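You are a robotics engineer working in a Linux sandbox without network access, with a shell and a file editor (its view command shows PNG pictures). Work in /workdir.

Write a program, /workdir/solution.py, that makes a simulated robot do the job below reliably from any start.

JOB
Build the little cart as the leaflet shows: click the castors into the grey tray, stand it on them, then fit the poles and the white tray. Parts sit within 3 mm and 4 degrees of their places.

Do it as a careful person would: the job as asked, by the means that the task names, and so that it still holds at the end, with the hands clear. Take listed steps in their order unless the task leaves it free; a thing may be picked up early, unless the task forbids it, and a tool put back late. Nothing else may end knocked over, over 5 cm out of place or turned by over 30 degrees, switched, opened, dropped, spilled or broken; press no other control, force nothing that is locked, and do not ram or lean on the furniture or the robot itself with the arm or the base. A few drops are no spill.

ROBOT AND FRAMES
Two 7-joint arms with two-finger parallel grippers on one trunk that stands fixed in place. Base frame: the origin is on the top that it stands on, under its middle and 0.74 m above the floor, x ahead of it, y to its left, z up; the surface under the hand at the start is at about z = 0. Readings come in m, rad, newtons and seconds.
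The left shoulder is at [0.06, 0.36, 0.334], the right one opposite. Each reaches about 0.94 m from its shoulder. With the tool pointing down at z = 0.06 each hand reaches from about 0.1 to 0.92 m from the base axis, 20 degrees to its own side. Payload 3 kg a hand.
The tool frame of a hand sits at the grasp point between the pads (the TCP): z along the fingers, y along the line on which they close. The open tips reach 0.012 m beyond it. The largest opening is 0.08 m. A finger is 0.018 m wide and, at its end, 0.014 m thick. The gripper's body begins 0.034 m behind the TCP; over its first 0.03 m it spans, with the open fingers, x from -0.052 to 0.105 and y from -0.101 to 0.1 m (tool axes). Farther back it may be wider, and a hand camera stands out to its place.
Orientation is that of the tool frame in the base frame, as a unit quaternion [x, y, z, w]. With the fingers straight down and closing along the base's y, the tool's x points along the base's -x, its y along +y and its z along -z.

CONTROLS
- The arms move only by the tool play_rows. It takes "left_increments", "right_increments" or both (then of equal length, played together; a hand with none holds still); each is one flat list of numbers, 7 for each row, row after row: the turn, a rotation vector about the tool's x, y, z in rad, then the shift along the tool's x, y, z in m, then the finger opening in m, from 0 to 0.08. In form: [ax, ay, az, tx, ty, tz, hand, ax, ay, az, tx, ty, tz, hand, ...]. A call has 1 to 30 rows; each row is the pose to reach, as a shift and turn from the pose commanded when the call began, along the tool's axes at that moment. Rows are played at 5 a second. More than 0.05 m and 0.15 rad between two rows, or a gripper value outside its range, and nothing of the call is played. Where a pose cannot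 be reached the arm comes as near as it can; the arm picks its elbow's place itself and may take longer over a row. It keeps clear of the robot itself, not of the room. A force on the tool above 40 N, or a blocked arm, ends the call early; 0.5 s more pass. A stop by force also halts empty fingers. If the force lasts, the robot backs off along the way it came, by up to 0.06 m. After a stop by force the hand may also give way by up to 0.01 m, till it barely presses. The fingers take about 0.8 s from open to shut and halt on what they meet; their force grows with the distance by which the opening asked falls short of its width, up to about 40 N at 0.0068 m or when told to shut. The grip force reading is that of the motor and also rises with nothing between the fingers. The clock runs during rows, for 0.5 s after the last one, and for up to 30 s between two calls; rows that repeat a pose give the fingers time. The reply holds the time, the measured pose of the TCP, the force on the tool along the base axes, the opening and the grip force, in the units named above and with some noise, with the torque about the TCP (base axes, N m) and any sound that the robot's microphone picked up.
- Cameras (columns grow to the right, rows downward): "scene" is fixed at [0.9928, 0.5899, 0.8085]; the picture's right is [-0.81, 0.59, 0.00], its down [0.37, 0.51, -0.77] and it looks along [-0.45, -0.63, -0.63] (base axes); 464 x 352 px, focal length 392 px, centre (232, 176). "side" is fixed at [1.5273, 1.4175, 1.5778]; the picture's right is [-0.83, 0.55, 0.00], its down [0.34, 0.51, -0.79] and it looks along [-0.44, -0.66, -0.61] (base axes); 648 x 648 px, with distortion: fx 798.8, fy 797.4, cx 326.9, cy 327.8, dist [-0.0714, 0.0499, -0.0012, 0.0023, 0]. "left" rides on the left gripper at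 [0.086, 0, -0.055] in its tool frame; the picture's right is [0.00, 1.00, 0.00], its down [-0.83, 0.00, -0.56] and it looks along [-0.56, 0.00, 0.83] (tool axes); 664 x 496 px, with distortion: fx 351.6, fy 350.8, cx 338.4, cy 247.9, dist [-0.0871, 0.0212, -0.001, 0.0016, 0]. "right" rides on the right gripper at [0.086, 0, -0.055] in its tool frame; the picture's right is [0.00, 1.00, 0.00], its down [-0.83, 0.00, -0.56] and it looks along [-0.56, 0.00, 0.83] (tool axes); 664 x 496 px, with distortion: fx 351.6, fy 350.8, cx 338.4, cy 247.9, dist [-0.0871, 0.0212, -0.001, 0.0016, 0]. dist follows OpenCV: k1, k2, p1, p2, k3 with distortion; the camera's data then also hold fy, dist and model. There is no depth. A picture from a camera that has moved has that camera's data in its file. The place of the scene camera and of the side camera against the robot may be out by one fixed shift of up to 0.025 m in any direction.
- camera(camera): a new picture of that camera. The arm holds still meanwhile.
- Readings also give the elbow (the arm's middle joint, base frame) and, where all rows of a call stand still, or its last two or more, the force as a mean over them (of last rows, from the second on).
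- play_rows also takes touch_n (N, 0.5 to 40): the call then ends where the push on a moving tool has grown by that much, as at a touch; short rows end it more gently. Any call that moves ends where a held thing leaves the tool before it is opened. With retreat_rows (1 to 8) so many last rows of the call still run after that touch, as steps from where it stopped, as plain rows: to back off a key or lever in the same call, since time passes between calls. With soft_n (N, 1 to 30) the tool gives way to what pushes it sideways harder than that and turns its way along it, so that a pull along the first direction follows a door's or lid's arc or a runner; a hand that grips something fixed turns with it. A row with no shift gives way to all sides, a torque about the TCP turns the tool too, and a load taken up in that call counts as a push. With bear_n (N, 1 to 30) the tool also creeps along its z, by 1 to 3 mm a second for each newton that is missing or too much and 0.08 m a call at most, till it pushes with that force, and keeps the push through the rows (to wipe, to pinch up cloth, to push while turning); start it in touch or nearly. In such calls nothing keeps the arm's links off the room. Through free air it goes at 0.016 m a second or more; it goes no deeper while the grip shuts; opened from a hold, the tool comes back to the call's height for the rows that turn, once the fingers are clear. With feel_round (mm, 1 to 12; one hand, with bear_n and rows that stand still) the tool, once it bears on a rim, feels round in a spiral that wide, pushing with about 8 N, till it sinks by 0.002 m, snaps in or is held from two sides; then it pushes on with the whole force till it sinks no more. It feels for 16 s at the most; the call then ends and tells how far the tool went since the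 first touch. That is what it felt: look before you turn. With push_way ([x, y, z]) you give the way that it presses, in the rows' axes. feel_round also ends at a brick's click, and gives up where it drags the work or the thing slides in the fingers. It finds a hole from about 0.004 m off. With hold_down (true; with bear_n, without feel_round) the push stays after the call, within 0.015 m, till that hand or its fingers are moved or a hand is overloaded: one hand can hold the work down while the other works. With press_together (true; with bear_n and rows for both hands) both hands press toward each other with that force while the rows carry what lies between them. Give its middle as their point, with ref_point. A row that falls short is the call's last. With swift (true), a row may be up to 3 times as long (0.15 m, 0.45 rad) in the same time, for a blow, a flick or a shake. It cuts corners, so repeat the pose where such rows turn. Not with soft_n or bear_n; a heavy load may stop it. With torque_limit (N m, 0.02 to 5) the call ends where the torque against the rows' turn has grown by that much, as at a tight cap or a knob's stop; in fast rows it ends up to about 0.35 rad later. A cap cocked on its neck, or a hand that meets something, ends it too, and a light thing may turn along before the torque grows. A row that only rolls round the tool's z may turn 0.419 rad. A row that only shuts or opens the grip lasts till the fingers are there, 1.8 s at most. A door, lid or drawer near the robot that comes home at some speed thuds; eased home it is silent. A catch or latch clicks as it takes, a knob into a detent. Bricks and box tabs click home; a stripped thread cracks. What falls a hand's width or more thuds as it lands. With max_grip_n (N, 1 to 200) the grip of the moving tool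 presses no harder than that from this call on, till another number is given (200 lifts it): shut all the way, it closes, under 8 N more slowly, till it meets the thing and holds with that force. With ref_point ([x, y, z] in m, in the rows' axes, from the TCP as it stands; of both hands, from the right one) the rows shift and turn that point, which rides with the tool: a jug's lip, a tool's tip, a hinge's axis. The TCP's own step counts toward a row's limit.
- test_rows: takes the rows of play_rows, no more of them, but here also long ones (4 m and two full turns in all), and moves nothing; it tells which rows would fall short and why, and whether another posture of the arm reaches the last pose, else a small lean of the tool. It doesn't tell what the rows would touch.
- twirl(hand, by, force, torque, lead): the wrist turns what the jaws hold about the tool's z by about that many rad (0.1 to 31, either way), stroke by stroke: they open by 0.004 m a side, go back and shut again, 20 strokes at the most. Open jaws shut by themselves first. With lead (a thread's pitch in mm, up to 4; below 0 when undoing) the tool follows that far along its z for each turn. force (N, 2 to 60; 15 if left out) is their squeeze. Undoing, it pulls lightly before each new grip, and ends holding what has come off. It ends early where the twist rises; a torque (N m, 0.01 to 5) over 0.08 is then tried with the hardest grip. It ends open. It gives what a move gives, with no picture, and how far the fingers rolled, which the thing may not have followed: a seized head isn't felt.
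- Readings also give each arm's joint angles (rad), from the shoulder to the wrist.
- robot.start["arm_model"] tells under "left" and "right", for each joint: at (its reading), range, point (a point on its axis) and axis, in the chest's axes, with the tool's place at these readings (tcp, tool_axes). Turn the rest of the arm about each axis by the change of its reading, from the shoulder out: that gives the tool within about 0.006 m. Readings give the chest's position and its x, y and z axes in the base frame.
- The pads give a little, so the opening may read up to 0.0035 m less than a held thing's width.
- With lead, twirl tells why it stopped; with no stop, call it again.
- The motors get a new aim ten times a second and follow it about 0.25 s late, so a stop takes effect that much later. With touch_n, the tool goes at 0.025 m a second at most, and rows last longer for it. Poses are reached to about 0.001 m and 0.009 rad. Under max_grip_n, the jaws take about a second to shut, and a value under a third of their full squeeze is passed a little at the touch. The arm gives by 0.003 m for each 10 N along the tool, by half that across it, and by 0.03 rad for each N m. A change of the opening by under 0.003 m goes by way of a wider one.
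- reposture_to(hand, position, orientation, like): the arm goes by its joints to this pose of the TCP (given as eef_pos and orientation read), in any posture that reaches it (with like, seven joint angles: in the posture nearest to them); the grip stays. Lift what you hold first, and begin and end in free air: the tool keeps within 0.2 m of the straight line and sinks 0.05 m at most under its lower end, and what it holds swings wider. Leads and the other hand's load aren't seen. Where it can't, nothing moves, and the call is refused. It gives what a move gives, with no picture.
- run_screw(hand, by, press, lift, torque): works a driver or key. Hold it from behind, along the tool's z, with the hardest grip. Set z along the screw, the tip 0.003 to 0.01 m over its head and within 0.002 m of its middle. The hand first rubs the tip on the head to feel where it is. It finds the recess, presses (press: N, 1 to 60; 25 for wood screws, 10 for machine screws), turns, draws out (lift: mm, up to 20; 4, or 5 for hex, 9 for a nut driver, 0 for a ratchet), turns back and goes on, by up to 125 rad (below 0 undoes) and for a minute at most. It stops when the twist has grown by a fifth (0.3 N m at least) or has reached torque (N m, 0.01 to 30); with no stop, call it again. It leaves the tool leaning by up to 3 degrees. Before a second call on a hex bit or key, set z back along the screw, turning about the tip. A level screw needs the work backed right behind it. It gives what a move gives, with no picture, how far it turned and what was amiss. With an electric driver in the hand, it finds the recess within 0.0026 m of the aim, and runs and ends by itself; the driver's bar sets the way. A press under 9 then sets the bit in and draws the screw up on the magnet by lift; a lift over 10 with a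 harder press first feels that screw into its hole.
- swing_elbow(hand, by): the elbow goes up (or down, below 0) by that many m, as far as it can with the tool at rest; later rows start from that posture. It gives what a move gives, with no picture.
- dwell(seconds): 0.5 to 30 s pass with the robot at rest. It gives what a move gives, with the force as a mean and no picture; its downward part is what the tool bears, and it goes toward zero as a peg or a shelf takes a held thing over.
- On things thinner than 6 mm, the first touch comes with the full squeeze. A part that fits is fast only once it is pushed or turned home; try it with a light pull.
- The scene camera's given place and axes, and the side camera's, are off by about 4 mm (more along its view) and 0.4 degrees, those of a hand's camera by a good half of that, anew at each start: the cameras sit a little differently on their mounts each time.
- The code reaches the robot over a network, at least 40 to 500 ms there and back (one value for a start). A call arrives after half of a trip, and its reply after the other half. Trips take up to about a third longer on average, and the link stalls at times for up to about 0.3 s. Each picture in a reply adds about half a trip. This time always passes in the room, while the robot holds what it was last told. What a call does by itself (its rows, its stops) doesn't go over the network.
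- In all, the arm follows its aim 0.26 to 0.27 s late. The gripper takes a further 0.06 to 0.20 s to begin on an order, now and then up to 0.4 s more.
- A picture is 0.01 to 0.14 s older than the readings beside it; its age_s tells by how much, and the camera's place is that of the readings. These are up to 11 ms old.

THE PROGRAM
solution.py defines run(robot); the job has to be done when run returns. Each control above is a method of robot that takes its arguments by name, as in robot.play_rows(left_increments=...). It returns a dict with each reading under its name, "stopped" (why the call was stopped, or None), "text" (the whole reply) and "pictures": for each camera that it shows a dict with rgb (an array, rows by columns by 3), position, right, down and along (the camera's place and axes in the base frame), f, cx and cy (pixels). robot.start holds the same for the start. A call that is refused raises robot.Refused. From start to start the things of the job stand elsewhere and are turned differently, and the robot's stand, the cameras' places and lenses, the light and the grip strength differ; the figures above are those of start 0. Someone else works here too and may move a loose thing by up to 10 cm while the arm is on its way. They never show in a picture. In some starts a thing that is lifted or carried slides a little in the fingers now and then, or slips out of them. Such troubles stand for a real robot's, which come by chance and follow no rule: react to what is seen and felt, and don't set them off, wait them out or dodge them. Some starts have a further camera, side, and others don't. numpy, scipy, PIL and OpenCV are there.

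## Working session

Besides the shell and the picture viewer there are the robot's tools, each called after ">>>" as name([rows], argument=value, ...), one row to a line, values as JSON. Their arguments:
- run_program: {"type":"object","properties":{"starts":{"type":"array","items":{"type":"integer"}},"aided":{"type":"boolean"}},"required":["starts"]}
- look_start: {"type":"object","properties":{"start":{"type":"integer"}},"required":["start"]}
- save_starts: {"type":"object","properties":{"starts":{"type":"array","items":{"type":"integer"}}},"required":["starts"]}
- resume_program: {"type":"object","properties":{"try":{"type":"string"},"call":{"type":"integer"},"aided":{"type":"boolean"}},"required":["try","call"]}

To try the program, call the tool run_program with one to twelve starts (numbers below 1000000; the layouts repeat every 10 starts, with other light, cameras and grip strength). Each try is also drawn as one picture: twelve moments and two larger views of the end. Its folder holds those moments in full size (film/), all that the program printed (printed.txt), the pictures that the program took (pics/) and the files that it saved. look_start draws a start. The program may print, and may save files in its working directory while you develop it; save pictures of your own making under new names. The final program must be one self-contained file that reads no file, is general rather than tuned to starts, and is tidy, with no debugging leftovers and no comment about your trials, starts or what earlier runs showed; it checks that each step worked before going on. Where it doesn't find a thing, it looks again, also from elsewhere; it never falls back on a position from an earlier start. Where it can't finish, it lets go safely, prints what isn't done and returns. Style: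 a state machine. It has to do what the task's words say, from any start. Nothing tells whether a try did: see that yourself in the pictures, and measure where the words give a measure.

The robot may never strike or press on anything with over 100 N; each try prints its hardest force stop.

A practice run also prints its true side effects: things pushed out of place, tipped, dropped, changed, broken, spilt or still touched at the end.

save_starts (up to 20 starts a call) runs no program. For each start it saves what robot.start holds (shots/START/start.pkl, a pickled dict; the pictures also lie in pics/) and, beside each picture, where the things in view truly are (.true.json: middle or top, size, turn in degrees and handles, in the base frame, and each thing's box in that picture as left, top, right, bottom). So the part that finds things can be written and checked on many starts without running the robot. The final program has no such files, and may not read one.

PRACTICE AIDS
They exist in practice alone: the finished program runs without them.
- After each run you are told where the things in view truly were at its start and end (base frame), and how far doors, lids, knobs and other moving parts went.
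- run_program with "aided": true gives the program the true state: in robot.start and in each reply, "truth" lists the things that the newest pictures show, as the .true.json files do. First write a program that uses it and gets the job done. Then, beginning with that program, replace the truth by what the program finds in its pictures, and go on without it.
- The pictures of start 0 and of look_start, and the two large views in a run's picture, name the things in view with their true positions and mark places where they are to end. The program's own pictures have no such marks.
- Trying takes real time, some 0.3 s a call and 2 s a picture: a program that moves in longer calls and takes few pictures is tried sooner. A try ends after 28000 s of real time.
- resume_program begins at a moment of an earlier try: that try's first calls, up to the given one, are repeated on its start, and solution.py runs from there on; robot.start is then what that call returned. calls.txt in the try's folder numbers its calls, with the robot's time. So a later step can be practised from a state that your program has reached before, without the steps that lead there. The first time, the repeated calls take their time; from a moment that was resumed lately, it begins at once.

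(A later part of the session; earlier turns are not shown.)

```bash
cd /workdir && cat src/a_geometry.py src/b_models.py
```

```text
"""Build the little cart: castors into the grey tray, turn it over, poles, white tray.

The parts are found by fitting models of them to the pictures of the hand cameras.  Moves
are planned against those models, and a state machine checks each step before the next.
Lengths are in metres and angles in degrees, unless a name or a docstring says otherwise.
"""
import copy
import itertools
from collections import namedtuple
from functools import cached_property

import cv2
import numpy as np
from scipy.spatial.transform import Rotation


class Trouble(Exception):
    """A step did not go as planned."""


# ---------------------------------------------------------------------------- geometry

X, Y, Z = np.eye(3)
MM = 0.001
DOWN = np.diag([-1.0, 1.0, -1.0])


def unit(v):
    return np.asarray(v, float) / (np.linalg.norm(v, axis=-1, keepdims=True) + 1e-12)


def turn(axis, degrees):
    return cv2.Rodrigues(unit(axis) * np.radians(degrees))[0]


def pose(position=(0, 0, 0), rotation=None):
    result = np.eye(4)
    result[:3, 3] = position
    if rotation is not None:
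        result[:3, :3] = rotation
    return result


def inverse(frame):
    return pose(-frame[:3, :3].T @ frame[:3, 3], frame[:3, :3].T)


def apply(frame, points):
    return np.asarray(points, float) @ frame[:3, :3].T + frame[:3, 3]


def shifted(frame, shift):
    return pose(frame[:3, 3] + shift, frame[:3, :3])


def twist(values):
    """The pose given by a shift and a rotation vector (rad)."""
    return pose(values[:3], cv2.Rodrigues(np.array(values[3:6], float))[0])


def rotation_vector(rotation):
    return cv2.Rodrigues(np.ascontiguousarray(rotation))[0].ravel()


def angle_between(a, b):
    return float(np.degrees(np.arccos(np.clip(unit(a) @ unit(b), -1, 1))))


def gap_between(a, b):
    """Distance and angle between two poses."""
    angle = np.linalg.norm(rotation_vector(a[:3, :3].T @ b[:3, :3]))
    return float(np.linalg.norm(a[:3, 3] - b[:3, 3])), float(np.degrees(angle))


def heading(vector):
    return float(np.degrees(np.arctan2(vector[1], vector[0])))


def wrapped(degrees, period=360.0):
    return (degrees + period / 2) % period - period / 2


def axes(z, x_hint=None):
    """The rotation whose z is given and whose x lies nearest to the hint."""
    z = unit(z)
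    if x_hint is None:
        x_hint = X if abs(z[0]) < 0.9 else Y
    y = unit(np.cross(z, x_hint))
    return np.column_stack([np.cross(y, z), y, z])


def tool(position, yaw=0.0, pitch=0.0):
    """A tool pose: fingers down, pitched about their closing line, turned about the vertical."""
    return pose(position, turn(Z, yaw) @ turn(Y, pitch) @ DOWN)


def tilt(frame):
    """How far a tool leans from fingers down."""
    return angle_between(frame[:3, 2], -Z)


def yaw_of(frame):
    """How far a tool is turned about the vertical."""
    return np.degrees(np.arctan2(-frame[..., 1, 0] - frame[..., 0, 1], frame[..., 1, 1] - frame[..., 0, 0]))


def glide(start, end, step, swing, extra_turn=0.0):
    """The poses along a straight move, at most a step and a swing (degrees) apart."""
    lean, end_lean = (rotation_vector(turn(Z, -yaw_of(frame)) @ frame[:3, :3] @ DOWN) for frame in (start, end))
    yaw, spin = yaw_of(start), wrapped(yaw_of(end) - yaw_of(start)) + extra_turn
    way = end[:3, 3] - start[:3, 3]
    angle = np.hypot(spin, np.degrees(np.linalg.norm(end_lean - lean)))
    count = int(np.ceil(max(np.linalg.norm(way) / step, angle / swing, 1)))
    return [pose(start[:3, 3] + share * way,
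                 turn(Z, yaw + share * spin) @ cv2.Rodrigues(lean + share * (end_lean - lean))[0] @ DOWN)
            for share in np.arange(1, count + 1) / count]


class Solid:
    """A box, or a rod along its own z, for lines of sight and for clearances."""

    def __init__(self, frame, half, is_rod=False):
        self.frame, self.half, self.is_rod = frame, np.array(half, float), is_rod

    def moved(self, frame):
        return Solid(frame @ self.frame, self.half, self.is_rod)

    @cached_property
    def bounds(self):
        reach = np.abs(self.frame[:3, :3]) @ self.half
        return np.array([self.frame[:3, 3] - reach, self.frame[:3, 3] + reach])

    def distance(self, points):
        local = np.abs((points - self.frame[:3, 3]) @ self.frame[:3, :3])
        if self.is_rod:
            over = np.stack([np.hypot(local[..., 0], local[..., 1]), local[..., 2]], -1) - self.half[1:]
        else:
            over = local - self.half
        return np.linalg.norm(np.maximum(over, 0), axis=-1) + np.minimum(over.max(-1), 0)

    def hides(self, eye, points, grown=0.0):
        """Which of the points lie behind this solid, seen from the eye."""
        half = np.maximum(self.half + grown, 1e-5)
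        start = (eye - self.frame[:3, 3]) @ self.frame[:3, :3]
        ray = (points - eye) @ self.frame[:3, :3] + 1e-12
        a, b = (-half - start) / ray, (half - start) / ray
        enter, leave = np.minimum(a, b), np.maximum(a, b)
        if not self.is_rod:
            enter, leave = enter.max(-1), leave.min(-1)
            return (enter < leave) & (enter < 1) & (leave > 0)
        square = (ray[..., :2] ** 2).sum(-1)
        middle = -(ray[..., :2] * start[..., :2]).sum(-1) / square
        spread = middle ** 2 - ((start[..., :2] ** 2).sum(-1) - half[0] ** 2) / square
        root = np.sqrt(np.maximum(spread, 0))
        enter, leave = np.maximum(enter[..., 2], middle - root), np.minimum(leave[..., 2], middle + root)
        return (spread > 0) & (enter < leave) & (enter < 1) & (leave > 0)

    def skin(self, spacing):
        """Points that cover the surface, and their outward normals."""
        def spread(half):
            return np.linspace(-half, half, int(np.ceil(2 * half / spacing)) + 1)

        points, normals = [], []
        if self.is_rod:
            radius, half = self.half[1:]
            for r, heights, on_end in [(radius, spread(half), False)] + [
                    (r, (-half, half), True) for r in np.arange(radius - spacing / 2, 0, -spacing)]:
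                around = np.linspace(0, 2 * np.pi, max(4, int(2 * np.pi * r / spacing)), endpoint=False)
                for a, z in itertools.product(around, heights):
                    points.append([r * np.cos(a), r * np.sin(a), z])
                    normals.append(Z * np.sign(z) if on_end else [np.cos(a), np.sin(a), 0])
        else:
            for k, side in itertools.product(range(3), (-1, 1)):
                ranges = [[side * h] if i == k else spread(h) for i, h in enumerate(self.half)]
                face = list(itertools.product(*ranges))
                points += face
                normals += [side * np.eye(3)[k]] * len(face)
        return apply(self.frame, points), np.array(normals) @ self.frame[:3, :3].T


def box(xs, ys, zs):
    """A box from its ranges in mm."""
    ranges = np.array([xs, ys, zs], float) * MM
    return Solid(pose(ranges.mean(1)), np.abs(ranges[:, 1] - ranges[:, 0]) / 2)


def rod(a, b, radius):
    """A rod from its ends and radius in mm."""
    a, b = np.array(a, float) * MM, np.array(b, float) * MM
    return Solid(pose((a + b) / 2, axes(b - a)), [radius * MM, radius * MM, np.linalg.norm(b - a) / 2], True)


def hidden(solids, eye, points, grown=0.0):
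    """Which of the points lie behind one of the solids, seen from the eye."""
    result, sights = np.zeros(len(points), bool), unit(points - eye)
    for solid in solids:
        centre = solid.frame[:3, 3] - eye
        beside = centre @ centre - np.linalg.norm(solid.half + abs(grown)) ** 2
        near = np.flatnonzero(sights @ centre > (np.sqrt(beside) if beside > 0 else -np.inf))
        if len(near):
            result[near] |= solid.hides(eye, points[near], grown)
    return result


def skin_of(solids, spacing):
    return np.vstack([solid.skin(spacing)[0] for solid in solids])


def clearance(solids, points, limit=0.05):
    """The least distance from the points to the solids, counted up to a limit."""
    points = points.reshape(-1, 3)
    columns = np.ascontiguousarray(points.T)
    bounds = np.array([solid.bounds for solid in solids])
    gaps = np.maximum(bounds[:, 0] - columns.max(1), columns.min(1) - bounds[:, 1]).max(1)
    for k in np.argsort(gaps):
        reach = max(limit, 0)
        if gaps[k] > reach:
            break
        near = ((columns > bounds[k, 0, :, None] - reach) & (columns < bounds[k, 1, :, None] + reach)).all(0)
        if near.any():
            limit = min(limit, solids[k].distance(points[near]).min())
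    return limit


# ------------------------------------------------------------------------------ models
# An edge is a set of rows: point, tangent, outward direction, and whether the outward side
# is the brighter (1), the darker (-1) or either (0).  Shapes are written in mm.

def ring(centre, axis, radius, shade=0, arc=(0, 360), spacing=2.0, x_hint=None):
    count = max(3, int(np.radians(arc[1] - arc[0]) * radius / spacing))
    a = np.radians(arc[0] + (np.arange(count) + 0.5) / count * (arc[1] - arc[0]))
    frame = axes(axis, x_hint)
    outward = np.column_stack([np.cos(a), np.sin(a), 0 * a]) @ frame.T
    points = (np.array(centre) + radius * outward) * MM
    return np.column_stack([points, np.cross(frame[:, 2], outward), outward, np.full(count, shade)])


def line(a, b, outward, shade=0, spacing=6.0):
    a, b = np.array(a, float), np.array(b, float)
    count = max(2, int(np.linalg.norm(b - a) / spacing))
    points = (a + ((np.arange(count) + 0.5) / count)[:, None] * (b - a)) * MM
    return np.column_stack([points, np.tile(np.r_[unit(b - a), unit(outward), shade], (count, 1))])


def outline(xs, ys, z, corner=0.0, shade=0, spacing=6.0):
    """A level rectangle with rounded corners."""
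    edges = []
    for x, side in zip(xs, (-X, X)):
        edges.append(line((x, ys[0] + corner, z), (x, ys[1] - corner, z), side, shade, spacing))
    for y, side in zip(ys, (-Y, Y)):
        edges.append(line((xs[0] + corner, y, z), (xs[1] - corner, y, z), side, shade, spacing))
    if corner:
        for (i, j), start in zip(((1, 1), (0, 1), (0, 0), (1, 0)), range(0, 360, 90)):
            centre = (xs[i] + corner * (1 - 2 * i), ys[j] + corner * (1 - 2 * j), z)
            edges.append(ring(centre, Z, corner, shade, (start, start + 90), spacing / 2))
    return np.vstack(edges)


class Model:
    """The solids of a thing, its fixed edges, and the rods whose flanks show as edges.

    A flank is (rod, shade, lowest z, highest z).  The screens are what hides an edge.
    """

    def __init__(self, solids, edges, flanks=(), spacing=2.0, screens=None):
        self.solids, self.edges, self.flanks, self.spacing = solids, np.vstack(edges), flanks, spacing
        self.screens = solids if screens is None else screens

    def at(self, frame):
        return [solid.moved(frame) for solid in self.solids]

    def edges_toward(self, eye):
        return self.edges

    def seen_from(self, eye):
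        """The edges that show from a point given in the model's own frame."""
        edges = [self.edges_toward(eye)]
        for solid, shade, lowest, highest in self.flanks:
            centre, axis, (radius, half) = solid.frame[:3, 3], solid.frame[:3, 2], solid.half[1:]
            toward = (eye - centre) - ((eye - centre) @ axis) * axis
            cosine = radius / (np.linalg.norm(toward) + 1e-9)
            for side in (-1, 1) if cosine < 0.9 else ():
                outward = cosine * unit(toward) + side * np.sqrt(1 - cosine ** 2) * np.cross(axis, unit(toward))
                ends = [(centre + radius * outward + end * half * axis) / MM for end in (-1, 1)]
                flank = line(*ends, outward, shade, self.spacing)
                edges.append(flank[(flank[:, 2] > lowest * MM) & (flank[:, 2] < highest * MM)])
        edges = np.vstack(edges)
        return edges[~hidden(self.screens, eye, edges[:, :3], -0.3 * MM)]


# A tray: origin between the tops of its corner posts, z out of the open side, x along it.
CORNERS = [(-123, -78), (123, -78), (123, 78), (-123, 78)]
POSTS = np.array([(x, y, 0) for x, y in CORNERS]) * MM
RIB_Y = 0.040
WALL_Y = 0.093
SOCKET_DEPTH = 0.024
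WHITE_SOCKET_DEPTH = 0.020


class Tray(Model):
    """A tray, which shows other edges on its open side than on its belly."""

    def __init__(self, height, rim, belly, inside, holes):
        shell = [box((-134, 134), (-89, 89), (belly, belly + 3))]
        for side in (-1, 1):
            shell += [box((-125, 125), (91.5 * side, 94.5 * side), (belly, rim)),
                      box((136.5 * side, 139.5 * side), (-80, 80), (belly, rim)),
                      box((-100, 100), (38 * side, 42 * side), (1.2 - height, belly))]
        posts = [rod((x, y, -height), (x, y, 0), 12) for x, y in CORNERS]
        cores = [rod((x, y, 2.5 - height), (x, y, -2.5), 12) for x, y in CORNERS]
        walls = [outline((-139.5, 139.5), (-94.5, 94.5), z, 15.7) for z in (rim, belly)]
        super().__init__(shell + posts, inside + walls, [(post, 0, -height, belly - 1) for post in posts], 2.5, shell + cores)
        ribs = [outline((-99.6, 99.6), (y - 1.9, y + 1.9), 1.2 - height, 0, -1) for y in (-40, 40)]
        self.underside = np.vstack([ring((x, y, -height), Z, 12, -1) for x, y in CORNERS] + holes + ribs + walls)
        self.hull = box((-139.5, 139.5), (-94.5, 94.5), (belly, rim))
        self.height, self.rim = height * MM, rim * MM

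    def edges_toward(self, eye):
        return self.edges if eye[2] > self.hull.frame[2, 3] else self.underside


GREY_TRAY = Tray(42, -6.1, -28,
                 [ring((x, y, 0), Z, radius, shade) for x, y in CORNERS for radius, shade in ((12, -1), (8.65, 1))]
                 + [outline((-136.7, 136.7), (-91.7, 91.7), -6, 13, 1)],
                 [ring((x, y, -40.6), Z, 4.2, 1, spacing=1.0) for x, y in CORNERS])
WHITE_TRAY = Tray(41, -0.5, -21.5,
                  [ring((x, y, 0), Z, 11.8, -1) for x, y in CORNERS]
                  + [outline((-136.4, 136.4), (-91.4, 91.4), -0.5, 13, 1)],
                  [ring((x, y, -41), Z, 8.65, 1) for x, y in CORNERS])

# The parts board: origin under its middle, x from the poles' block to the castors' block.
BOARD_BLOCKS = [((-155, 155), (-95, 95), 8.4), ((15, 135), (-70, 70), 24.8), ((-140, -20), (-70, 70), 39)]
BOARD_HOLES = [(x, y) for x in (115, 35) for y in (40, -40)]
BOARD = Model([box(xs, ys, (0, z)) for xs, ys, z in BOARD_BLOCKS],
              [outline(xs, ys, z) for xs, ys, z in BOARD_BLOCKS]
              + [ring((x, y, 24.8), Z, 4.65, 1, spacing=1.5) for x, y in BOARD_HOLES])
BOARD_POLE_HOLES = [(x, y) for x in (-45, -115) for y in (40, -40)]
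BOARD_HOLE_MOUTHS = [rod((x, y, 38), (x, y, 40), 9) for x, y in BOARD_POLE_HOLES]

# A castor: origin in the middle of the axle, z along the stem, x toward the stem's side.
WHEEL_RADIUS = 0.0205
WHEEL_WIDTH = 0.036
SHOULDER = np.array([0.010, 0.0, 0.0265])
STEM_TIP = np.array([0.010, 0.0, 0.0385])
WHEEL = rod((0, -18, 0), (0, 18, 0), 20.5)
HOOD = rod((0, -16.9, 0), (0, 16.9, 0), 22.4)
HOOD_LIP = -5.0
NECK = rod((10, 0, 10), (10, 0, 26.5), 10.3)
STEM = rod((10, 0, 26.5), (10, 0, 38.5), 3.9)
TAB = box((-29.2, -16), (-3.5, 3.5), (12, 15.8))


def castor():
    edges = [ring((10, 0, 26.4), Z, 9.8, spacing=1.5), ring((10, 0, 38.2), Z, 3.5, spacing=0.7)]
    edges += [line((-29.2, -3.5, z), (-29.2, 3.5, z), -X, 0, 1.5) for z in (12, 15.8)]
    flanks = [(rod((0, -4.1, 0), (0, 4.1, 0), 19.8), 0, -30, HOOD_LIP), (HOOD, 0, HOOD_LIP, 30),
              (NECK, 0, 17, 25.5), (STEM, 0, 26.5, 37.5)]
    for side in (-1, 1):
        hub = ring((0, 4.1 * side, 0), Y, 19.8, -1, (16, 164), 1.5, X)
        hub[:, 6:9] = side * Y
        edges += [hub, ring((0, 17.55 * side, 0), Y, 20.05, 1, (16, 164), 1.5, X),
                  ring((0, 17.7 * side, 0), Y, 20, 1, (167, 373), 2, X),
                  ring((0, 16.9 * side, 0), Y, 22.4, 0, (167, 373), 2, X)]
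        edges += [line((x * side, -16.9, z), (x * side, 16.9, z), -Z, 0, 2) for x, z in ((21.83, -5.04), (20.36, -4.7))]
        edges += [line((-29.2, 3.5 * side, z), (-19, 3.5 * side, z), side * Y, 0, 1.5) for z in (12, 15.8)]
        flanks.append((rod((0, 4.1 * side, 0), (0, 16.5 * side, 0), 20.5), 1, -30, HOOD_LIP))
    screens = [rod((0, -17.5, 0), (0, 17.5, 0), 19.6), rod((10, 0, 10), (10, 0, 26), 9.7),
               rod((10, 0, 26), (10, 0, 38), 3.6), TAB]
    screens += [rod((x, -16.8, z), (x, 16.8, z), 17.5) for x, z in ((-3.7, 2.8), (0, 4.6), (3.7, 2.8))]
    return Model([rod((0, -18, 1), (0, 18, 1), 21.5), NECK, STEM], edges, flanks, 1.5, screens)


def castor_paint():
    """Rows of point, normal and paint on a castor: 0 is dark, 1 light, 2 either of them, 3 red."""
    def painted(solid, paint, spacing, keep):
        points, normals = solid.skin(spacing * MM)
        return np.column_stack([points, normals, np.full(len(points), paint)])[keep(points, np.abs(normals[:, 1]) > 0.9)]

    def tread(points, on_end):
        return ~on_end & (points[:, 2] < (HOOD_LIP - 1) * MM)

    def outside(points, _):
        return HOOD.distance(points) > 0

    return np.vstack([
        painted(rod((0, -15.6, 0), (0, -6.8, 0), 20), 0, 4.5, tread),
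        painted(rod((0, 6.8, 0), (0, 15.6, 0), 20), 0, 4.5, tread),
        painted(rod((0, -2, 0), (0, 2, 0), 19.5), 1, 4.5, tread),
        painted(rod((0, -17.5, 0), (0, 17.5, 0), 19.5), 0, 4.5, lambda _, on_end: on_end),
        painted(rod((0, -15, 0), (0, 15, 0), 22), 1, 4.5, lambda p, on_end: ~on_end & (p[:, 2] > (HOOD_LIP + 1) * MM)),
        painted(rod((10, 0, 10), (10, 0, 25.5), 9), 2, 4.5, outside),
        painted(rod((10, 0, 28), (10, 0, 37), 3), 2, 3.0, outside),
        painted(box((-28.5, -20), (-2.4, 2.4), (13, 15)), 3, 2.5, outside)])


CASTOR = castor()
CASTOR_PAINT = castor_paint()

# A pole: origin in its middle, z along it.
POLE_LENGTH = 0.180
POLE_RADIUS = 0.008
POLE_SPINE = np.outer(np.linspace(-1, 1, 24), Z) * (POLE_LENGTH / 2 - POLE_RADIUS)
POLE = Model([rod((0, 0, -90), (0, 0, 90), 8)],
             [ring((0, 0, z * end), Z, radius, spacing=1.0) for z, radius in ((87.5, 8), (90, 6.3)) for end in (-1, 1)],
             [(rod((0, 0, -87), (0, 0, 87), 8), 0, -90, 90)], 4.0,
             [rod((0, 0, -87.5), (0, 0, 87.5), 8), rod((0, 0, -90), (0, 0, 90), 6.3)])

# Where the parts sit on the board and in the grey tray, in the frames of these.
BOARD_CASTOR_SEATS = [pose(np.array([x, y, 25]) * MM, turn(X, 180)) @ pose(-SHOULDER) for x, y in BOARD_HOLES]
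BOARD_POLE_SEATS = [pose(np.array([x, y, 99]) * MM) for x, y in BOARD_POLE_HOLES]
CART_CASTOR_SEATS = [pose([x * MM, y * MM, -GREY_TRAY.height], turn(Z, 90)) @ pose(-SHOULDER) for x, y in CORNERS]
CART_POLE_SEATS = [pose([x * MM, y * MM, POLE_LENGTH / 2 - SOCKET_DEPTH]) for x, y in CORNERS]


def finger_solids(opening):
    """The two fingers in the tool's frame."""
    inner = opening / 2 / MM
    solids = []
    for side in (-1, 1):
        solids.append(box((-9, 9), (side * inner, side * (inner + 14)), (-8, 12)))
        shank = pose(np.array([0, side * (inner + 16), -19]) * MM, turn(X, 26 * side))
        solids.append(Solid(shank, np.array([10.5, 4.5, 15]) * MM))
        solids.append(box((-11, 11), (side * (inner + 11), side * (inner + 27)), (-36, -24)))
    return solids


CAMERA_AT = np.array([0.086, 0.0, -0.055])
CAMERA_LOOKS = unit([-0.56, 0.0, 0.83])
HAND_SOLIDS = [box((-21, 21), (-101, 101), (-70, -34)), box((-29, 29), (-101, 101), (-108, -70)),
               box((-53, -21), (-19, 19), (-79, -41)), rod((25, 0, -95), (88, 0, -70), 6),
               Solid(pose(np.array([93, 0, -65]) * MM, turn(Y, -34)), np.array([13, 17, 13]) * MM),
               box((-38, 38), (-94, 0), (-150, -110)), box((-6, 6), (0, 104), (-130, -108)),
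               rod((0, 0, -108), (0, 0, -295), 47)]
```

```bash
cd /workdir && cat src/c_pictures.py && cat src/d_search.py | head -120
```

```text
# ---------------------------------------------------------------------------- pictures

# Tints are log(red / green) and log(blue / green), counted from white.
WOOD = np.array([0.21, -0.30])
RED = np.array([0.60, -0.10])


class Lens:
    """What is learnt about one hand camera: how it sits on its mount, and its colours."""

    def __init__(self):
        self.correction = np.eye(4)
        self.white = None
        self.table = None

    def learn_colours(self, pictures):
        """Take white from the open fingers, and the table's tint from the commonest one below."""
        shanks = [(0.0105, 0.0565 * side, -0.02) for side in (-1, 1)]
        self.white = np.median([p.read(p.colours, p.project(apply(p.tool, shanks))) for p in pictures], (0, 1))
        spots = np.array(list(itertools.product(np.arange(0.3, 0.7, 0.01), np.arange(-0.6, 0.5, 0.01), [0.0])))
        tints = np.vstack([p.read(p.tint, p.project(spots[p.shows(spots)])) for p in pictures])
        tints = tints[(np.linalg.norm(tints, axis=1) > 0.12) & (tints @ WOOD < 0.5 * WOOD @ WOOD)]
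        if len(tints) < 100:
            raise Trouble("the table top does not show")
        self.table = np.median(tints, 0)


class Picture:
    """One picture of a hand camera, with the solids of the robot and of the hand's load that block its view."""

    def __init__(self, data, lens, tool_pose, robot=(), load=()):
        self.lens, self.tool, self.robot, self.load = lens, tool_pose, robot, load
        self.rgb = data["rgb"].astype(np.float32)
        left, _, right = np.linalg.svd(np.column_stack([data["right"], data["down"], data["along"]]))
        self.given = pose(data["position"], left @ right)
        self.focal = np.array([data["f"], data.get("fy", data["f"])], float)
        self.centre = np.array([data["cx"], data["cy"]], float) - 0.5
        self.dist = np.array(data.get("dist", np.zeros(5)), float)
        self.size = np.array(self.rgb.shape[1::-1])
        self.smooth = cv2.GaussianBlur(self.rgb, (0, 0), 0.7)
        logs = np.log(self.smooth + 6)
        self.colours = np.dstack([logs[..., ::2] - logs[..., 1:2], logs.mean(-1)])

    @property
    def tint(self):
        return self.colours[..., :2] - self.lens.white[:2]

    def share_of(self, tint):
        """How far each pixel is on the way from white to this tint, from 0 to 1."""
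        return np.clip(self.tint @ (tint / (tint @ tint)), 0, 1).astype(np.float32)

    @property
    def frame(self):
        return self.given @ self.lens.correction

    @property
    def eye(self):
        return self.frame[:3, 3]

    def pixels(self, local):
        """Where points given in the camera's own frame show."""
        depth = np.maximum(local[..., 2], 1e-3)
        x, y = np.clip(local[..., 0] / depth, -2, 2), np.clip(local[..., 1] / depth, -2, 2)
        k1, k2, p1, p2, k3 = self.dist
        r2 = x * x + y * y
        radial = 1 + r2 * (k1 + r2 * (k2 + r2 * k3))
        bent = np.stack([x * radial + 2 * p1 * x * y + p2 * (r2 + 2 * x * x),
                         y * radial + p1 * (r2 + 2 * y * y) + 2 * p2 * x * y], -1)
        return np.where((local[..., 2] > 0.01)[..., None], bent * self.focal + self.centre, -1e3)

    def project(self, points):
        return self.pixels(apply(inverse(self.frame), points))

    def rays(self, pixels):
        """The directions in which these pixels look."""
        plain = ((pixels - self.centre) / self.focal).reshape(-1, 1, 2)
        plain = cv2.undistortPoints(plain, np.eye(3), self.dist).reshape(pixels.shape)
        return np.insert(plain, 2, 1.0, -1) @ self.frame[:3, :3].T

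    def inside(self, pixels, margin=3):
        return ((pixels > margin) & (pixels < self.size - 1 - margin)).all(-1)

    def shows(self, points, screens=()):
        """Which points are in the picture and behind neither the robot, its load nor the given solids."""
        shown = self.inside(self.project(points))
        for solids, grown in ((self.robot, 2 * MM), (self.load, MM), (screens, -0.5 * MM)):
            shown[shown] = ~hidden(solids, self.eye, points[shown], grown)
        return shown

    def of_the_load(self):
        """The same picture, for a look at what the hand holds."""
        twin = copy.copy(self)
        twin.load = ()
        return twin

    @staticmethod
    def read(image, pixels):
        flat = pixels.reshape(-1, 2).astype(np.float32)
        count = len(flat)
        flat = np.vstack([flat, np.zeros((256 - count % 256, 2), np.float32)]).reshape(-1, 256, 2)
        values = cv2.remap(image, flat, None, cv2.INTER_LINEAR, borderMode=cv2.BORDER_REPLICATE)
        return values.reshape(-1, *image.shape[2:])[:count].reshape(pixels.shape[:-1] + image.shape[2:])

    def step_across(self, pixels, normals, shades, reach):
        """Look along the normals for the step in colour that best matches each edge point.

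        Returns how far out it lies, in pixels, and how strong it is.
        """
        far = np.ceil(2.5 * reach.max(initial=1.0)) + 1.5
        offsets = np.arange(-far, far + 0.1, 0.5)
        spots = pixels[:, None] + offsets[:, None] * normals[:, None]
        along = normals[:, None, ::-1] * (1, -1)
        colours = sum(self.read(self.smooth, spots + k * along) for k in (-1, 0, 1)) / 3
        change = colours[:, 2:] - colours[:, :-2]
        level = colours.mean((1, 2))[:, None] + 25
        bright = change.mean(-1)
        tint = np.linalg.norm(change - bright[..., None], axis=-1)
        wanted = np.where(shades[:, None] * bright >= 0, np.abs(bright), 0)
        strength = np.hypot(wanted, 1.5 * tint) / level
        before, middle, after = strength[:, :-2], strength[:, 1:-1], strength[:, 2:]
        places = offsets[2:-2]
        merit = np.where((middle >= before) & (middle > after), np.sqrt(middle), 0)
        best = (merit * np.exp(-0.5 * (places / reach[:, None]) ** 2)).argmax(1)
        rows = np.arange(len(pixels))
        before, middle, after = before[rows, best], middle[rows, best], after[rows, best]
        fine = np.clip(0.25 * (before - after) / np.minimum(before - 2 * middle + after, -1e-6), -0.25, 0.25)
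        return places[best] + fine, middle * (merit[rows, best] > 0)


class Sighting:
    """The edges of a model matched to one picture."""

    def __init__(self, picture, model, to_camera, within=0.0, screens=()):
        self.picture = picture
        edges = model.seen_from(inverse(to_camera)[:3, 3])
        edges = edges[picture.shows(apply(picture.frame @ to_camera, edges[:, :3]), screens)]
        self.points = edges[:, :3]
        pixels = self.project(to_camera)
        tangents, outward = (picture.pixels(apply(to_camera, self.points + 0.1 * MM * edges[:, k:k + 3])) - pixels
                             for k in (3, 6))
        normals = unit(tangents)[:, ::-1] * (1, -1)
        self.normals = normals * np.where((normals * outward).sum(1) < 0, -1, 1)[:, None]
        scale = picture.focal[0] / apply(to_camera, self.points)[:, 2]
        self.reach, self.tolerance = np.clip(within * scale, 1.0, 20.0), np.maximum(0.45 * MM * scale, 1.0)
        self.lengths = np.minimum(np.linalg.norm(tangents, axis=1) / (0.1 * MM * scale), 1.0)
        self.offsets, self.strengths = picture.step_across(pixels, self.normals, edges[:, 9], self.reach)
        self.targets = (pixels * self.normals).sum(1) + self.offsets
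        self.weights = self.lengths * np.clip(self.strengths / 0.05, 0, 1)

    def project(self, to_camera):
        return self.picture.pixels(apply(to_camera, self.points))

    def misses(self, to_camera):
        return (self.project(to_camera) * self.normals).sum(1) - self.targets

    def agreeing(self):
        return (np.abs(self.offsets) < self.tolerance) * np.clip(self.strengths / 0.03, 0, 1)


def adjust(views, to_camera, sigmas, spread, screens=()):
    """Find the values that lay the models' edges on those of the pictures.

    views lists (picture, model); to_camera(values, k) is the model's pose in the camera of
    view k; sigmas is the scatter expected of each value, and spread how far an edge may lie
    from its place at first.  Returns the values and the sightings at them.
    """
    sigmas = np.array(sigmas, float)
    values = np.zeros(len(sigmas))
    nudges = np.eye(len(sigmas)) * 1e-5

    def sight(within):
        return [Sighting(picture, model, to_camera(values, k), within, screens)
                for k, (picture, model) in enumerate(views)]

    for within in [spread, *np.geomspace(spread, 0.0004, 2 + int(np.log(spread / 0.0004) / 0.5)), 0.0]:
        sightings = sight(within)

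        def misses(at):
            return np.concatenate([s.misses(to_camera(at, k)) for k, s in enumerate(sightings)])

        miss = misses(values)
        slopes = np.column_stack([(misses(values + nudge) - miss) / 1e-5 for nudge in nudges])
        trust = np.concatenate([s.weights for s in sightings]) * 0.25
        reach = np.concatenate([s.reach for s in sightings])
        step = np.zeros(len(sigmas))
        for _ in range(5):
            weights = trust / (1 + ((miss + slopes @ step) / (0.5 * reach)) ** 2) ** 2
            weighted = slopes.T * weights
            step = -np.linalg.solve(weighted @ slopes + np.diag(sigmas ** -2), weighted @ miss + values / sigmas ** 2)
        values = values + step
    return values, sight(0.0)


def support(sightings):
    """The share of the edges in view that lie on an edge of the picture."""
    return float(sum(s.lengths @ s.agreeing() for s in sightings) / max(sum(s.lengths.sum() for s in sightings), 32))


# How far a thing may lie from where it is expected: along three axes, then about them (rad).
FLAT = (0.02, 0.02, 0.001, 0.002, 0.002, 0.1)
IN_A_HOLE = (0.002, 0.002, 0.001, 0.05, 0.05, 0.1)
NEAR = (0.003, 0.003, 0.003, 0.05, 0.05, 0.05)
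IN_HAND = (0.004, 0.001, 0.004, 0.04, 0.08, 0.05)
TILTED = (0.005, 0.005, 0.01, 0.08, 0.08, 0.05)
FREE = (0.02, 0.02, 0.02, 0.2, 0.2, 0.2)


def fit(model, guess, pictures, sigmas=FREE, spread=0.005, screens=(), pivot=None):
    """The pose near the guess at which the model matches the pictures, and its support.

    The sigmas count in the frame of the pivot, which is the guess itself unless given.
    """
    pivot = guess if pivot is None else pivot
    starts, local = [inverse(picture.frame) @ pivot for picture in pictures], inverse(pivot) @ guess
    values, sightings = adjust([(picture, model) for picture in pictures], lambda v, k: starts[k] @ twist(v) @ local,
                               sigmas, spread, screens)
    return pivot @ twist(values) @ local, support(sightings)


def best_of(fits):
    return max(fits, key=lambda found: found[1])


def calibrate(lens, pictures, model, guess):
    """Correct the camera's seat on its mount from views of one tray from several sides."""
    starts = [inverse(picture.given) @ guess for picture in pictures]
    before = inverse(lens.correction)
    values, sightings = adjust([(picture, model) for picture in pictures],
                               lambda v, k: twist(v[:6]) @ before @ starts[k] @ twist(v[6:]),
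                               (0.003,) * 3 + (0.005,) * 3 + FLAT, 0.006)
    lens.correction = inverse(twist(values[:6]) @ before)
    return guess @ twist(values[6:]), support(sightings)


# --------------------------------------------------------------------------- searching

CELL = 0.004
CELLS = np.dstack(np.meshgrid(np.arange(0.1, 0.9, CELL), np.arange(-0.85, 0.75, CELL), indexing="ij"))


def from_above(pictures, height, measure, screens=()):
    """For each picture, the measure at the cells of a level plane; masked where they are hidden."""
    points = np.dstack([CELLS, np.full(CELLS.shape[:2], height)])
    return np.ma.array([p.read(measure(p), p.project(points)) for p in pictures],
                       mask=[~p.shows(points, screens) for p in pictures])


def tablelike(picture):
    return picture.share_of(picture.lens.table)


def woodlike(picture):
    return picture.share_of(WOOD)


def plasticlike(picture):
    return 1 - np.maximum(tablelike(picture), woodlike(picture))


def covered(pictures, points):
    """Whether neither wood nor table shows at these points in any picture."""
    return all(p.read(plasticlike(p), p.project(points)).mean() > 0.25 for p in pictures if p.shows(points).all())


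def rectangles(image, half, count):
    """The poses of the best few rectangles that are bright within and dark all round."""
    reach = int((np.hypot(*half) + 0.03) / CELL)
    spots = np.dstack(np.mgrid[-reach:reach + 1, -reach:reach + 1]) * CELL
    yaws, scores = np.arange(0, 180, 4), []
    for yaw in yaws:
        beyond = (np.abs(spots @ turn(Z, yaw)[:2, :2]) - half).max(-1)
        within, around = (beyond < 0) * (1 + 2.0 * (beyond > -0.02)), (beyond > 0) & (beyond < 0.02)
        scores.append(cv2.filter2D(image, -1, within / within.sum() - around / around.sum()))
    best, found = np.max(scores, 0), []
    for _ in range(count):
        cell = np.unravel_index(best.argmax(), best.shape)
        found.append(pose([*CELLS[cell], 0], turn(Z, yaws[np.argmax(scores, 0)[cell]])))
        best[np.linalg.norm(CELLS - CELLS[cell], axis=-1) < 0.12] = -1
    return found


def search(model, pictures, measure, height, half, stances, taken=()):
    """Find a thing with a rectangular outline at this height that stands in one of the stances, away from taken places.

    Returns its pose and support.  Each picture also judges by itself, since the cameras may not agree yet.
    """
    def judged(guess):
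        singles = [[picture] for picture in pictures if picture.inside(picture.project(guess[:3, 3]), 60)]
        fits = [fit(model, guess, chosen, FLAT, 0.01) for chosen in [pictures] + singles]
        return fits[0][0], np.mean([share for _, share in fits])

    image = from_above(pictures, height, measure).mean(0).filled(0.3).astype(np.float32)
    guesses = [spot @ stance for spot in rectangles(image, half, 3) for stance in stances]
    return best_of(judged(guess) for guess in guesses if all(np.linalg.norm(guess[:3, 3] - p) > 0.075 for p in taken))


def paints_in(picture, around, screens):
    """How much better than its surroundings each pixel near a point matches each of a castor's paints."""
    red = np.clip((picture.tint[..., 0] - 0.3) / 0.15, 0, 1)
    plastic = np.clip(2 * plasticlike(picture) - 0.5, 0, 1) * (1 - red)
    level = picture.colours[..., 2]
    patch = around + np.array(list(itertools.product(np.arange(-0.06, 0.06, 0.002), repeat=2))) @ picture.frame.T[:2, :3]
    pixels, open_to_view = picture.project(patch), picture.shows(patch, screens)
    own = pixels[open_to_view & (np.linalg.norm(patch - around, axis=1) < 0.028)]
    levels = picture.read(level, own)[picture.read(plastic, own) > 0.5]
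    light = np.clip((level - np.percentile(levels if len(levels) else level, 90) + 0.75) / 0.35, 0, 1)
    paints = 2 * np.dstack([plastic * (1 - light), plastic * light - 3 * red, plastic, red]).astype(np.float32) - 1
    beside = pixels[open_to_view & (np.linalg.norm(patch - around, axis=1) > 0.04)]
    paints -= (picture.read(paints, beside) + 1).clip(0).sum(0) / max(2 * len(beside), 1)
    for pixel in pixels[~open_to_view].astype(int):
        cv2.circle(paints, tuple(pixel), 4, (0, 0, 0, 0), -1)
    return paints


def castor_likeness(rotations, centres, views):
    """How well castors at these poses match the colours of the pictures; 1 at best."""
    points, normals, kinds = CASTOR_PAINT[:, :3], CASTOR_PAINT[:, 3:6], CASTOR_PAINT[:, 6].astype(int)
    total = 0
    for picture, paints in views:
        eyes = np.einsum("fij,fi->fj", rotations, picture.eye - centres)[:, None]
        facing = np.maximum(unit(eyes)[:, 0] @ normals.T, 0)
        facing[:, kinds >= 2] *= ~HOOD.hides(eyes, points[kinds >= 2])
        facing[:, kinds == 1] *= ~TAB.hides(eyes, points[kinds == 1], 1.5 * MM)
        pixels = picture.project(points @ rotations.transpose(0, 2, 1) + centres[:, None])
        total += (picture.read(paints, pixels)[:, np.arange(len(kinds)), kinds] * facing).sum(1) / facing.sum(1)
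    return total / len(views)


def climb(judge, rotations, centres, stride, swing, flip):
    """Let poses wander toward a better score while the worse ones are given up; returns them, the best first.

    They move by about a stride and a swing (rad) at first.  The flip scales their axes to a twin that looks alike.
    """
    random, scores = np.random.default_rng(1), judge(rotations, centres)
    for survivors, size in zip(np.geomspace(700, 6, 50).astype(int), np.geomspace(1, 0.2, 50)):
        count = max(survivors, 120)
        kept = np.resize(np.argsort(-scores)[:survivors], count)
        rotations, centres, scores = rotations[kept], centres[kept], scores[kept]
        turned = rotations @ Rotation.from_rotvec(random.normal(size=(count, 3)) * swing * size).as_matrix()
        turned[random.random(count) < 0.1] *= flip
        moved = centres + random.normal(size=(count, 3)) * stride * size
        tried = judge(turned, moved)
        better = tried > scores
        rotations[better], centres[better], scores[better] = turned[better], moved[better], tried[better]
    return [pose(centres[k], rotations[k]) for k in np.argsort(-scores)]


def locate_castor(near, pictures, screens=()):
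    """The pose of a castor that lies anyhow near a point, and its support: first by its colours, then by its edges."""
    views = [(picture, paints_in(picture, near, screens)) for picture in pictures]
    random = np.random.default_rng(0)
    rotations = Rotation.from_quat(random.normal(size=(1500, 4))).as_matrix()
    centres = near + random.normal(size=(1500, 3)) * (0.006, 0.006, 0.002)
    guesses = climb(lambda r, c: castor_likeness(r, c, views), rotations, centres, 0.004, 0.2, (-1, -1, 1))
```

```bash
cd /workdir && cat src/d_search.py | tail -n +121
```

```text
    fits = [fit(CASTOR, guess, pictures, FREE, 0.002, screens) for guess in guesses[:4]]
    return max(fits, key=lambda f: f[1] + castor_likeness(f[0][None, :3, :3], f[0][None, :3, 3], views)[0])


def under(points, grid):
    """The values of a grid of cells under these points."""
    return Picture.read(grid.astype(np.float32), (points[..., 1::-1] - CELLS[0, 0, ::-1]) / CELL)


def over_table(picture, table, screens):
    """The pixels that look at the table, past the screens."""
    rays = picture.rays(np.dstack(np.meshgrid(*(np.arange(0.5, size + 1, 2) for size in picture.size))))
    ground = picture.eye - rays * picture.eye[2] / np.minimum(rays[..., 2:], -0.1)
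    shown = under(ground, cv2.erode(table, np.ones((5, 5)))) > 0.9
    shown[shown] = picture.shows(ground[shown], grown(screens, 0.002))
    return shown.repeat(2, 0).repeat(2, 1)[:picture.size[1], :picture.size[0]]


def cover_in(picture, table, screens):
    """For every other pixel: 1 where unexplained plastic hides the table, -1 where table or wood shows, else 0."""
    plastic = np.clip(2 * plasticlike(picture) - 0.5, 0, 1)
    return np.float32(plastic * over_table(picture, table, screens) + plastic - 1)[::2, ::2].copy()


def sum_within(image, groups):
    """The sum of an image over the outlines of some groups of pixels."""
    mask = np.zeros(image.shape, np.uint8)
    for pixels in groups:
        cv2.fillConvexPoly(mask, cv2.convexHull(pixels), 1)
    return cv2.mean(image, mask)[0] * cv2.countNonZero(mask)


def locate_tray(model, wheels, pictures, table, screens, floors):
    """The pose of a tray that lies or leans anyhow, and its support.  Its wheels are solids in its frame.

    It is to hide as much as it can of what is not explained, and none of the table.  The poses
    that climb toward this count their height from where they would rest on the floors.  The best
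    is then fitted to the edges, with several leans and with either side up.
    """
    centred, ground = inverse(model.hull.frame), heights(floors)
    skins = [model.hull.moved(centred).skin(0.03)[0]] + [wheel.moved(centred).skin(0.016)[0] for wheel in wheels]
    points, splits = np.vstack(skins), np.cumsum([len(skin) for skin in skins[:-1]], dtype=int)
    feet = np.vstack([points, apply(centred, np.vstack([POSTS, POSTS - model.height * Z]))])
    covers = [cover_in(picture, table, screens) for picture in pictures]

    def resting(rotations, centres):
        spots = feet @ rotations.transpose(0, 2, 1) + centres[:, None] * (1, 1, 0)
        return np.column_stack([centres[:, :2], (under(spots, ground) - spots[..., 2]).max(1) + centres[:, 2].clip(0)])

    def judge(rotations, centres):
        spots = points @ rotations.transpose(0, 2, 1) + resting(rotations, centres)[:, None]
        sums = [[sum_within(cover, np.split(pixels, splits)) for pixels in np.int32(picture.project(spots) / 2 + 0.5)]
                for picture, cover in zip(pictures, covers)]
        return np.sum(sums, 0) * np.exp(-0.5 * np.abs(centres[:, 2]))

    def fitted(guess, spread):
        return fit(model, guess, pictures, FREE, spread, screens + [wheel.moved(guess) for wheel in wheels])

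    random, spots, count = np.random.default_rng(0), np.insert(CELLS[table > 0], 2, 0.03, 1), 2000
    weights = sum(p.read(cover, p.project(spots) / 2) for p, cover in zip(pictures, covers)).clip(0.01) ** 2
    centres = spots[random.choice(len(spots), count, p=weights / weights.sum())]
    centres[:, 2] = random.uniform(-0.5, 0.2, count).clip(0)
    angles = np.column_stack([random.uniform(-np.pi, np.pi, count), random.normal(0, 0.2, count),
                              random.normal(0, 0.5, count) + np.pi * random.integers(2, size=count)])
    best = climb(judge, Rotation.from_euler("ZYX", angles).as_matrix(), centres, 0.015, 0.12, (1, -1, -1))[0]
    middle = pose(resting(best[None, :3, :3], best[None, :3, 3])[0], best[:3, :3])
    fits = [fitted(middle @ pose(rotation=turn(Y, pitch) @ turn(X, roll + side)) @ centred, 0.007)
            for side, pitch, roll in itertools.product((0, 180), (-6, 0, 6), (-10, 0, 10))]
    fits.sort(key=lambda found: -found[1])
    return best_of(fitted(frame, 0.004) for frame, _ in fits[:3])


def sharp_edges(picture, table, screens):
    """The sharp edges of plastic or metal that show over the table and beside the screens.

    Returns the rays to the ends of the straight ones, and for each pixel the doubled direction
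    of its edge and whether plastic or metal shows there.
    """
    shown = over_table(picture, table, screens)
    plastic = np.uint8(plasticlike(picture) > 0.5)
    fine, broad = (np.array([cv2.Sobel(image, -1, *order, scale=1 / 8) for order in ((1, 0), (0, 1))])
                   for image in (picture.colours, cv2.GaussianBlur(picture.colours, (0, 0), 2)))
    dx, dy = fine * np.clip(2 - 2.2 * (fine * broad).sum((0, 3)) / ((fine ** 2).sum((0, 3)) + 1e-9), 0, 1)[..., None]
    crests = cv2.Canny(np.int16(dx * 1000), np.int16(dy * 1000), 8, 16, L2gradient=True)
    crests *= shown * cv2.dilate(plastic, np.ones((7, 7)))
    stretches = cv2.HoughLinesP(crests, 1, np.pi / 360, 25, minLineLength=30, maxLineGap=4)
    doubled = np.dstack([(dx ** 2 - dy ** 2).sum(-1), (2 * dx * dy).sum(-1)]) * (crests > 0)[..., None]
    doubled = 4 * cv2.GaussianBlur(doubled / (np.linalg.norm(doubled, axis=-1, keepdims=True) + 0.012 ** 2), (0, 0), 1.5)
    doubled /= np.maximum(np.linalg.norm(doubled, axis=-1, keepdims=True), 1)
    return [] if stretches is None else picture.rays(stretches.reshape(-1, 2, 2)), np.dstack([doubled, plastic * shown])


def pole_likeness(ends, views, count, floors=()):
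    """In how many views rods between these pairs of ends show above the floors, with both flanks on edges."""
    points = ends[:, :1] + (ends[:, 1:] - ends[:, :1]) * np.linspace(0, 1, count)[:, None]
    total = 0
    for picture, edges in views:
        aside = np.cross(unit(ends[:, 1:] - ends[:, :1]), unit(ends.mean(1, keepdims=True) - picture.eye))
        pixels = picture.project(np.array([points + side * POLE_RADIUS * unit(aside) for side in (-1, 1)]))
        x, y = unit(pixels[0, :, -1] - pixels[0, :, 0]).T[..., None]
        found = picture.read(edges, pixels)
        agreeing = np.maximum(found[..., 0] * (y * y - x * x) - found[..., 1] * 2 * x * y, 0)
        shown = picture.read(edges, pixels.mean(0))[..., 2] * np.minimum(2 * np.linalg.norm(aside, axis=-1), 1)
        for floor in floors:
            shown *= ~floor.hides(picture.eye, points)
        total = total + (shown * (agreeing.sum(0) / 6 + agreeing.min(0) * 2 / 3)).mean(1)
    return total


def locate_pole(pictures, table, screens, floors, solids):
    """The likeliest pose of a pole that stands, lies or leans on the solids, and in how many views it shows.

    Each straight edge is tried as a flank at all heights.  The best rods then climb toward
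    poses in which they match better and rest on something.
    """
    found = [sharp_edges(picture, table, screens) for picture in pictures]
    views = [(picture, edges) for picture, (_, edges) in zip(pictures, found)]
    levels = np.array(list(itertools.product(np.arange(POLE_RADIUS, 0.26, 0.007), repeat=2)))[..., None]
    ground, seeds = heights(floors), []
    for picture, (stretches, _) in zip(pictures, found):
        for rays in stretches:
            flanks = picture.eye + rays * (levels - picture.eye[2]) / np.minimum(rays[:, 2:], -0.1)
            ends = np.vstack([flanks + side * POLE_RADIUS * unit(np.cross(*rays)) for side in (-1, 1)])
            ends = ends[(np.linalg.norm(ends[:, 1] - ends[:, 0], axis=1) < POLE_LENGTH + 0.01)
                        & (ends[..., 2] > under(ends, ground)).all(1)]
            if len(ends):
                scores = pole_likeness(ends, views, 4)
                seeds.append((scores.max(), ends[scores.argmax()]))
    if not seeds:
        return pose(), 0.0

    def rods(centres, directions):
        return centres[:, None] + unit(directions)[:, None] * np.array([[-0.5], [0.5]]) * POLE_LENGTH

    def merit(ends):
        spine = ends[:, :1] + (ends[:, 1:] - ends[:, :1]) * np.linspace(0.04, 0.96, 24)[:, None]
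        gaps = np.min([solid.distance(spine) for solid in solids], axis=(0, 2)) - POLE_RADIUS
        return pole_likeness(ends, views, 24, floors) * np.exp(-np.maximum(np.abs(gaps) - 0.002, 0) / 0.02)

    seeds = np.array([ends for _, ends in sorted(seeds, key=lambda seed: -seed[0])[:24]])
    along = unit(seeds[:, 1] - seeds[:, 0])
    ends = np.vstack([rods(seeds.mean(1) + slide * along, along) for slide in np.arange(-0.08, 0.081, 0.008)])
    scores, random = merit(ends), np.random.default_rng(0)
    for survivors, size in zip(np.geomspace(100, 4, 24).astype(int), np.geomspace(0.005, 0.001, 24)):
        kept = np.resize(np.argsort(-scores)[:survivors], 100)
        ends, scores = ends[kept], scores[kept]
        tried = ends + random.normal(size=ends.shape) * size
        tried = rods(tried.mean(1), tried[:, 1] - tried[:, 0])
        merits = merit(tried)
        ends[merits > scores], scores = tried[merits > scores], np.maximum(scores, merits)
    first, last = ends[scores.argmax()]
    return pose((first + last) / 2, axes(last - first)), float(scores.max())


def table_top(pictures):
    """The cells that belong to the table, what stands on it included."""
    green = (from_above(pictures, 0.0, tablelike).mean(0).filled(0) > 0.6).astype(np.uint8)
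    green = cv2.morphologyEx(green, cv2.MORPH_OPEN, np.ones((4, 4)))
    count, labels, sizes, _ = cv2.connectedComponentsWithStats(green)
    large = np.isin(labels, [k for k in range(1, count) if sizes[k, cv2.CC_STAT_AREA] * CELL ** 2 > 0.01])
    if not large.any():
        raise Trouble("the table top does not show")
    top = cv2.fillConvexPoly(np.zeros_like(green), cv2.convexHull(cv2.findNonZero(large.astype(np.uint8))), 1)
    return np.pad(top[1:-1, 1:-1], 1)


def heights(floors):
    """How high each cell lies: on the table, or on the highest of these level slabs."""
    result = np.zeros(CELLS.shape[:2])
    for floor in floors:
        within = floor.distance(np.dstack([CELLS, np.full(result.shape, floor.frame[2, 3])])) < 0
        result[within] = np.maximum(result[within], floor.bounds[1, 2])
    return result


def grown(solids, by):
    return [Solid(solid.frame, solid.half + by, solid.is_rod) for solid in solids]


def patches(layers, least_share, least_area):
    """The patches in which a measure is high in the mean of several pictures, as masks."""
    high = (np.ma.array(layers).mean(0).filled(0) > least_share).astype(np.uint8)
    count, labels = cv2.connectedComponents(cv2.morphologyEx(high, cv2.MORPH_OPEN, np.ones((3, 3))))
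    return [labels == k for k in range(1, count) if (labels == k).sum() * CELL ** 2 > least_area]


def unexplained(pictures, table, ground, solids):
    """The patches where the table or the board is covered by something other than these solids, as lists of points."""
    points, layers = np.dstack([CELLS, ground + WHEEL_RADIUS]), []
    for p in pictures:
        behind = points + (points - p.eye) * WHEEL_RADIUS / (p.eye[2] - points[..., 2:])
        shown = under(behind, cv2.erode(table, np.ones((5, 5)))) > 0.9
        shown[shown] = p.shows(behind[shown], grown(solids, 0.004))
        layers.append(np.ma.array(p.read(plasticlike(p), p.project(points)), mask=~shown))
    return [points[patch] for patch in patches(layers, 0.55, 0.0002)]


def dark_patches(pictures, floor, solids):
    """The patches where something much darker than a tray, or red, lies on its floor, as lists of points."""
    ground = heights([Solid(floor.frame, floor.half - (0.012, 0.012, 0))])
    points, layers = np.dstack([CELLS, ground + WHEEL_RADIUS]), []
    for p in pictures:
        shown = ground > 0
        shown[shown] = p.shows(points[shown], grown(solids, 0.004))
        level = p.colours[..., 2]
        usual = np.median(p.read(level, p.project(points[shown]))) if shown.sum() > 100 else -np.inf
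        odd = np.maximum(np.clip((usual - 0.45 - level) / 0.3, 0, 1) * plasticlike(p), p.tint[..., 0] > 0.35)
        layers.append(np.ma.array(p.read(odd.astype(np.float32), p.project(points)), mask=~shown))
    return [points[patch] for patch in patches(layers, 0.45, 0.00015)]
```

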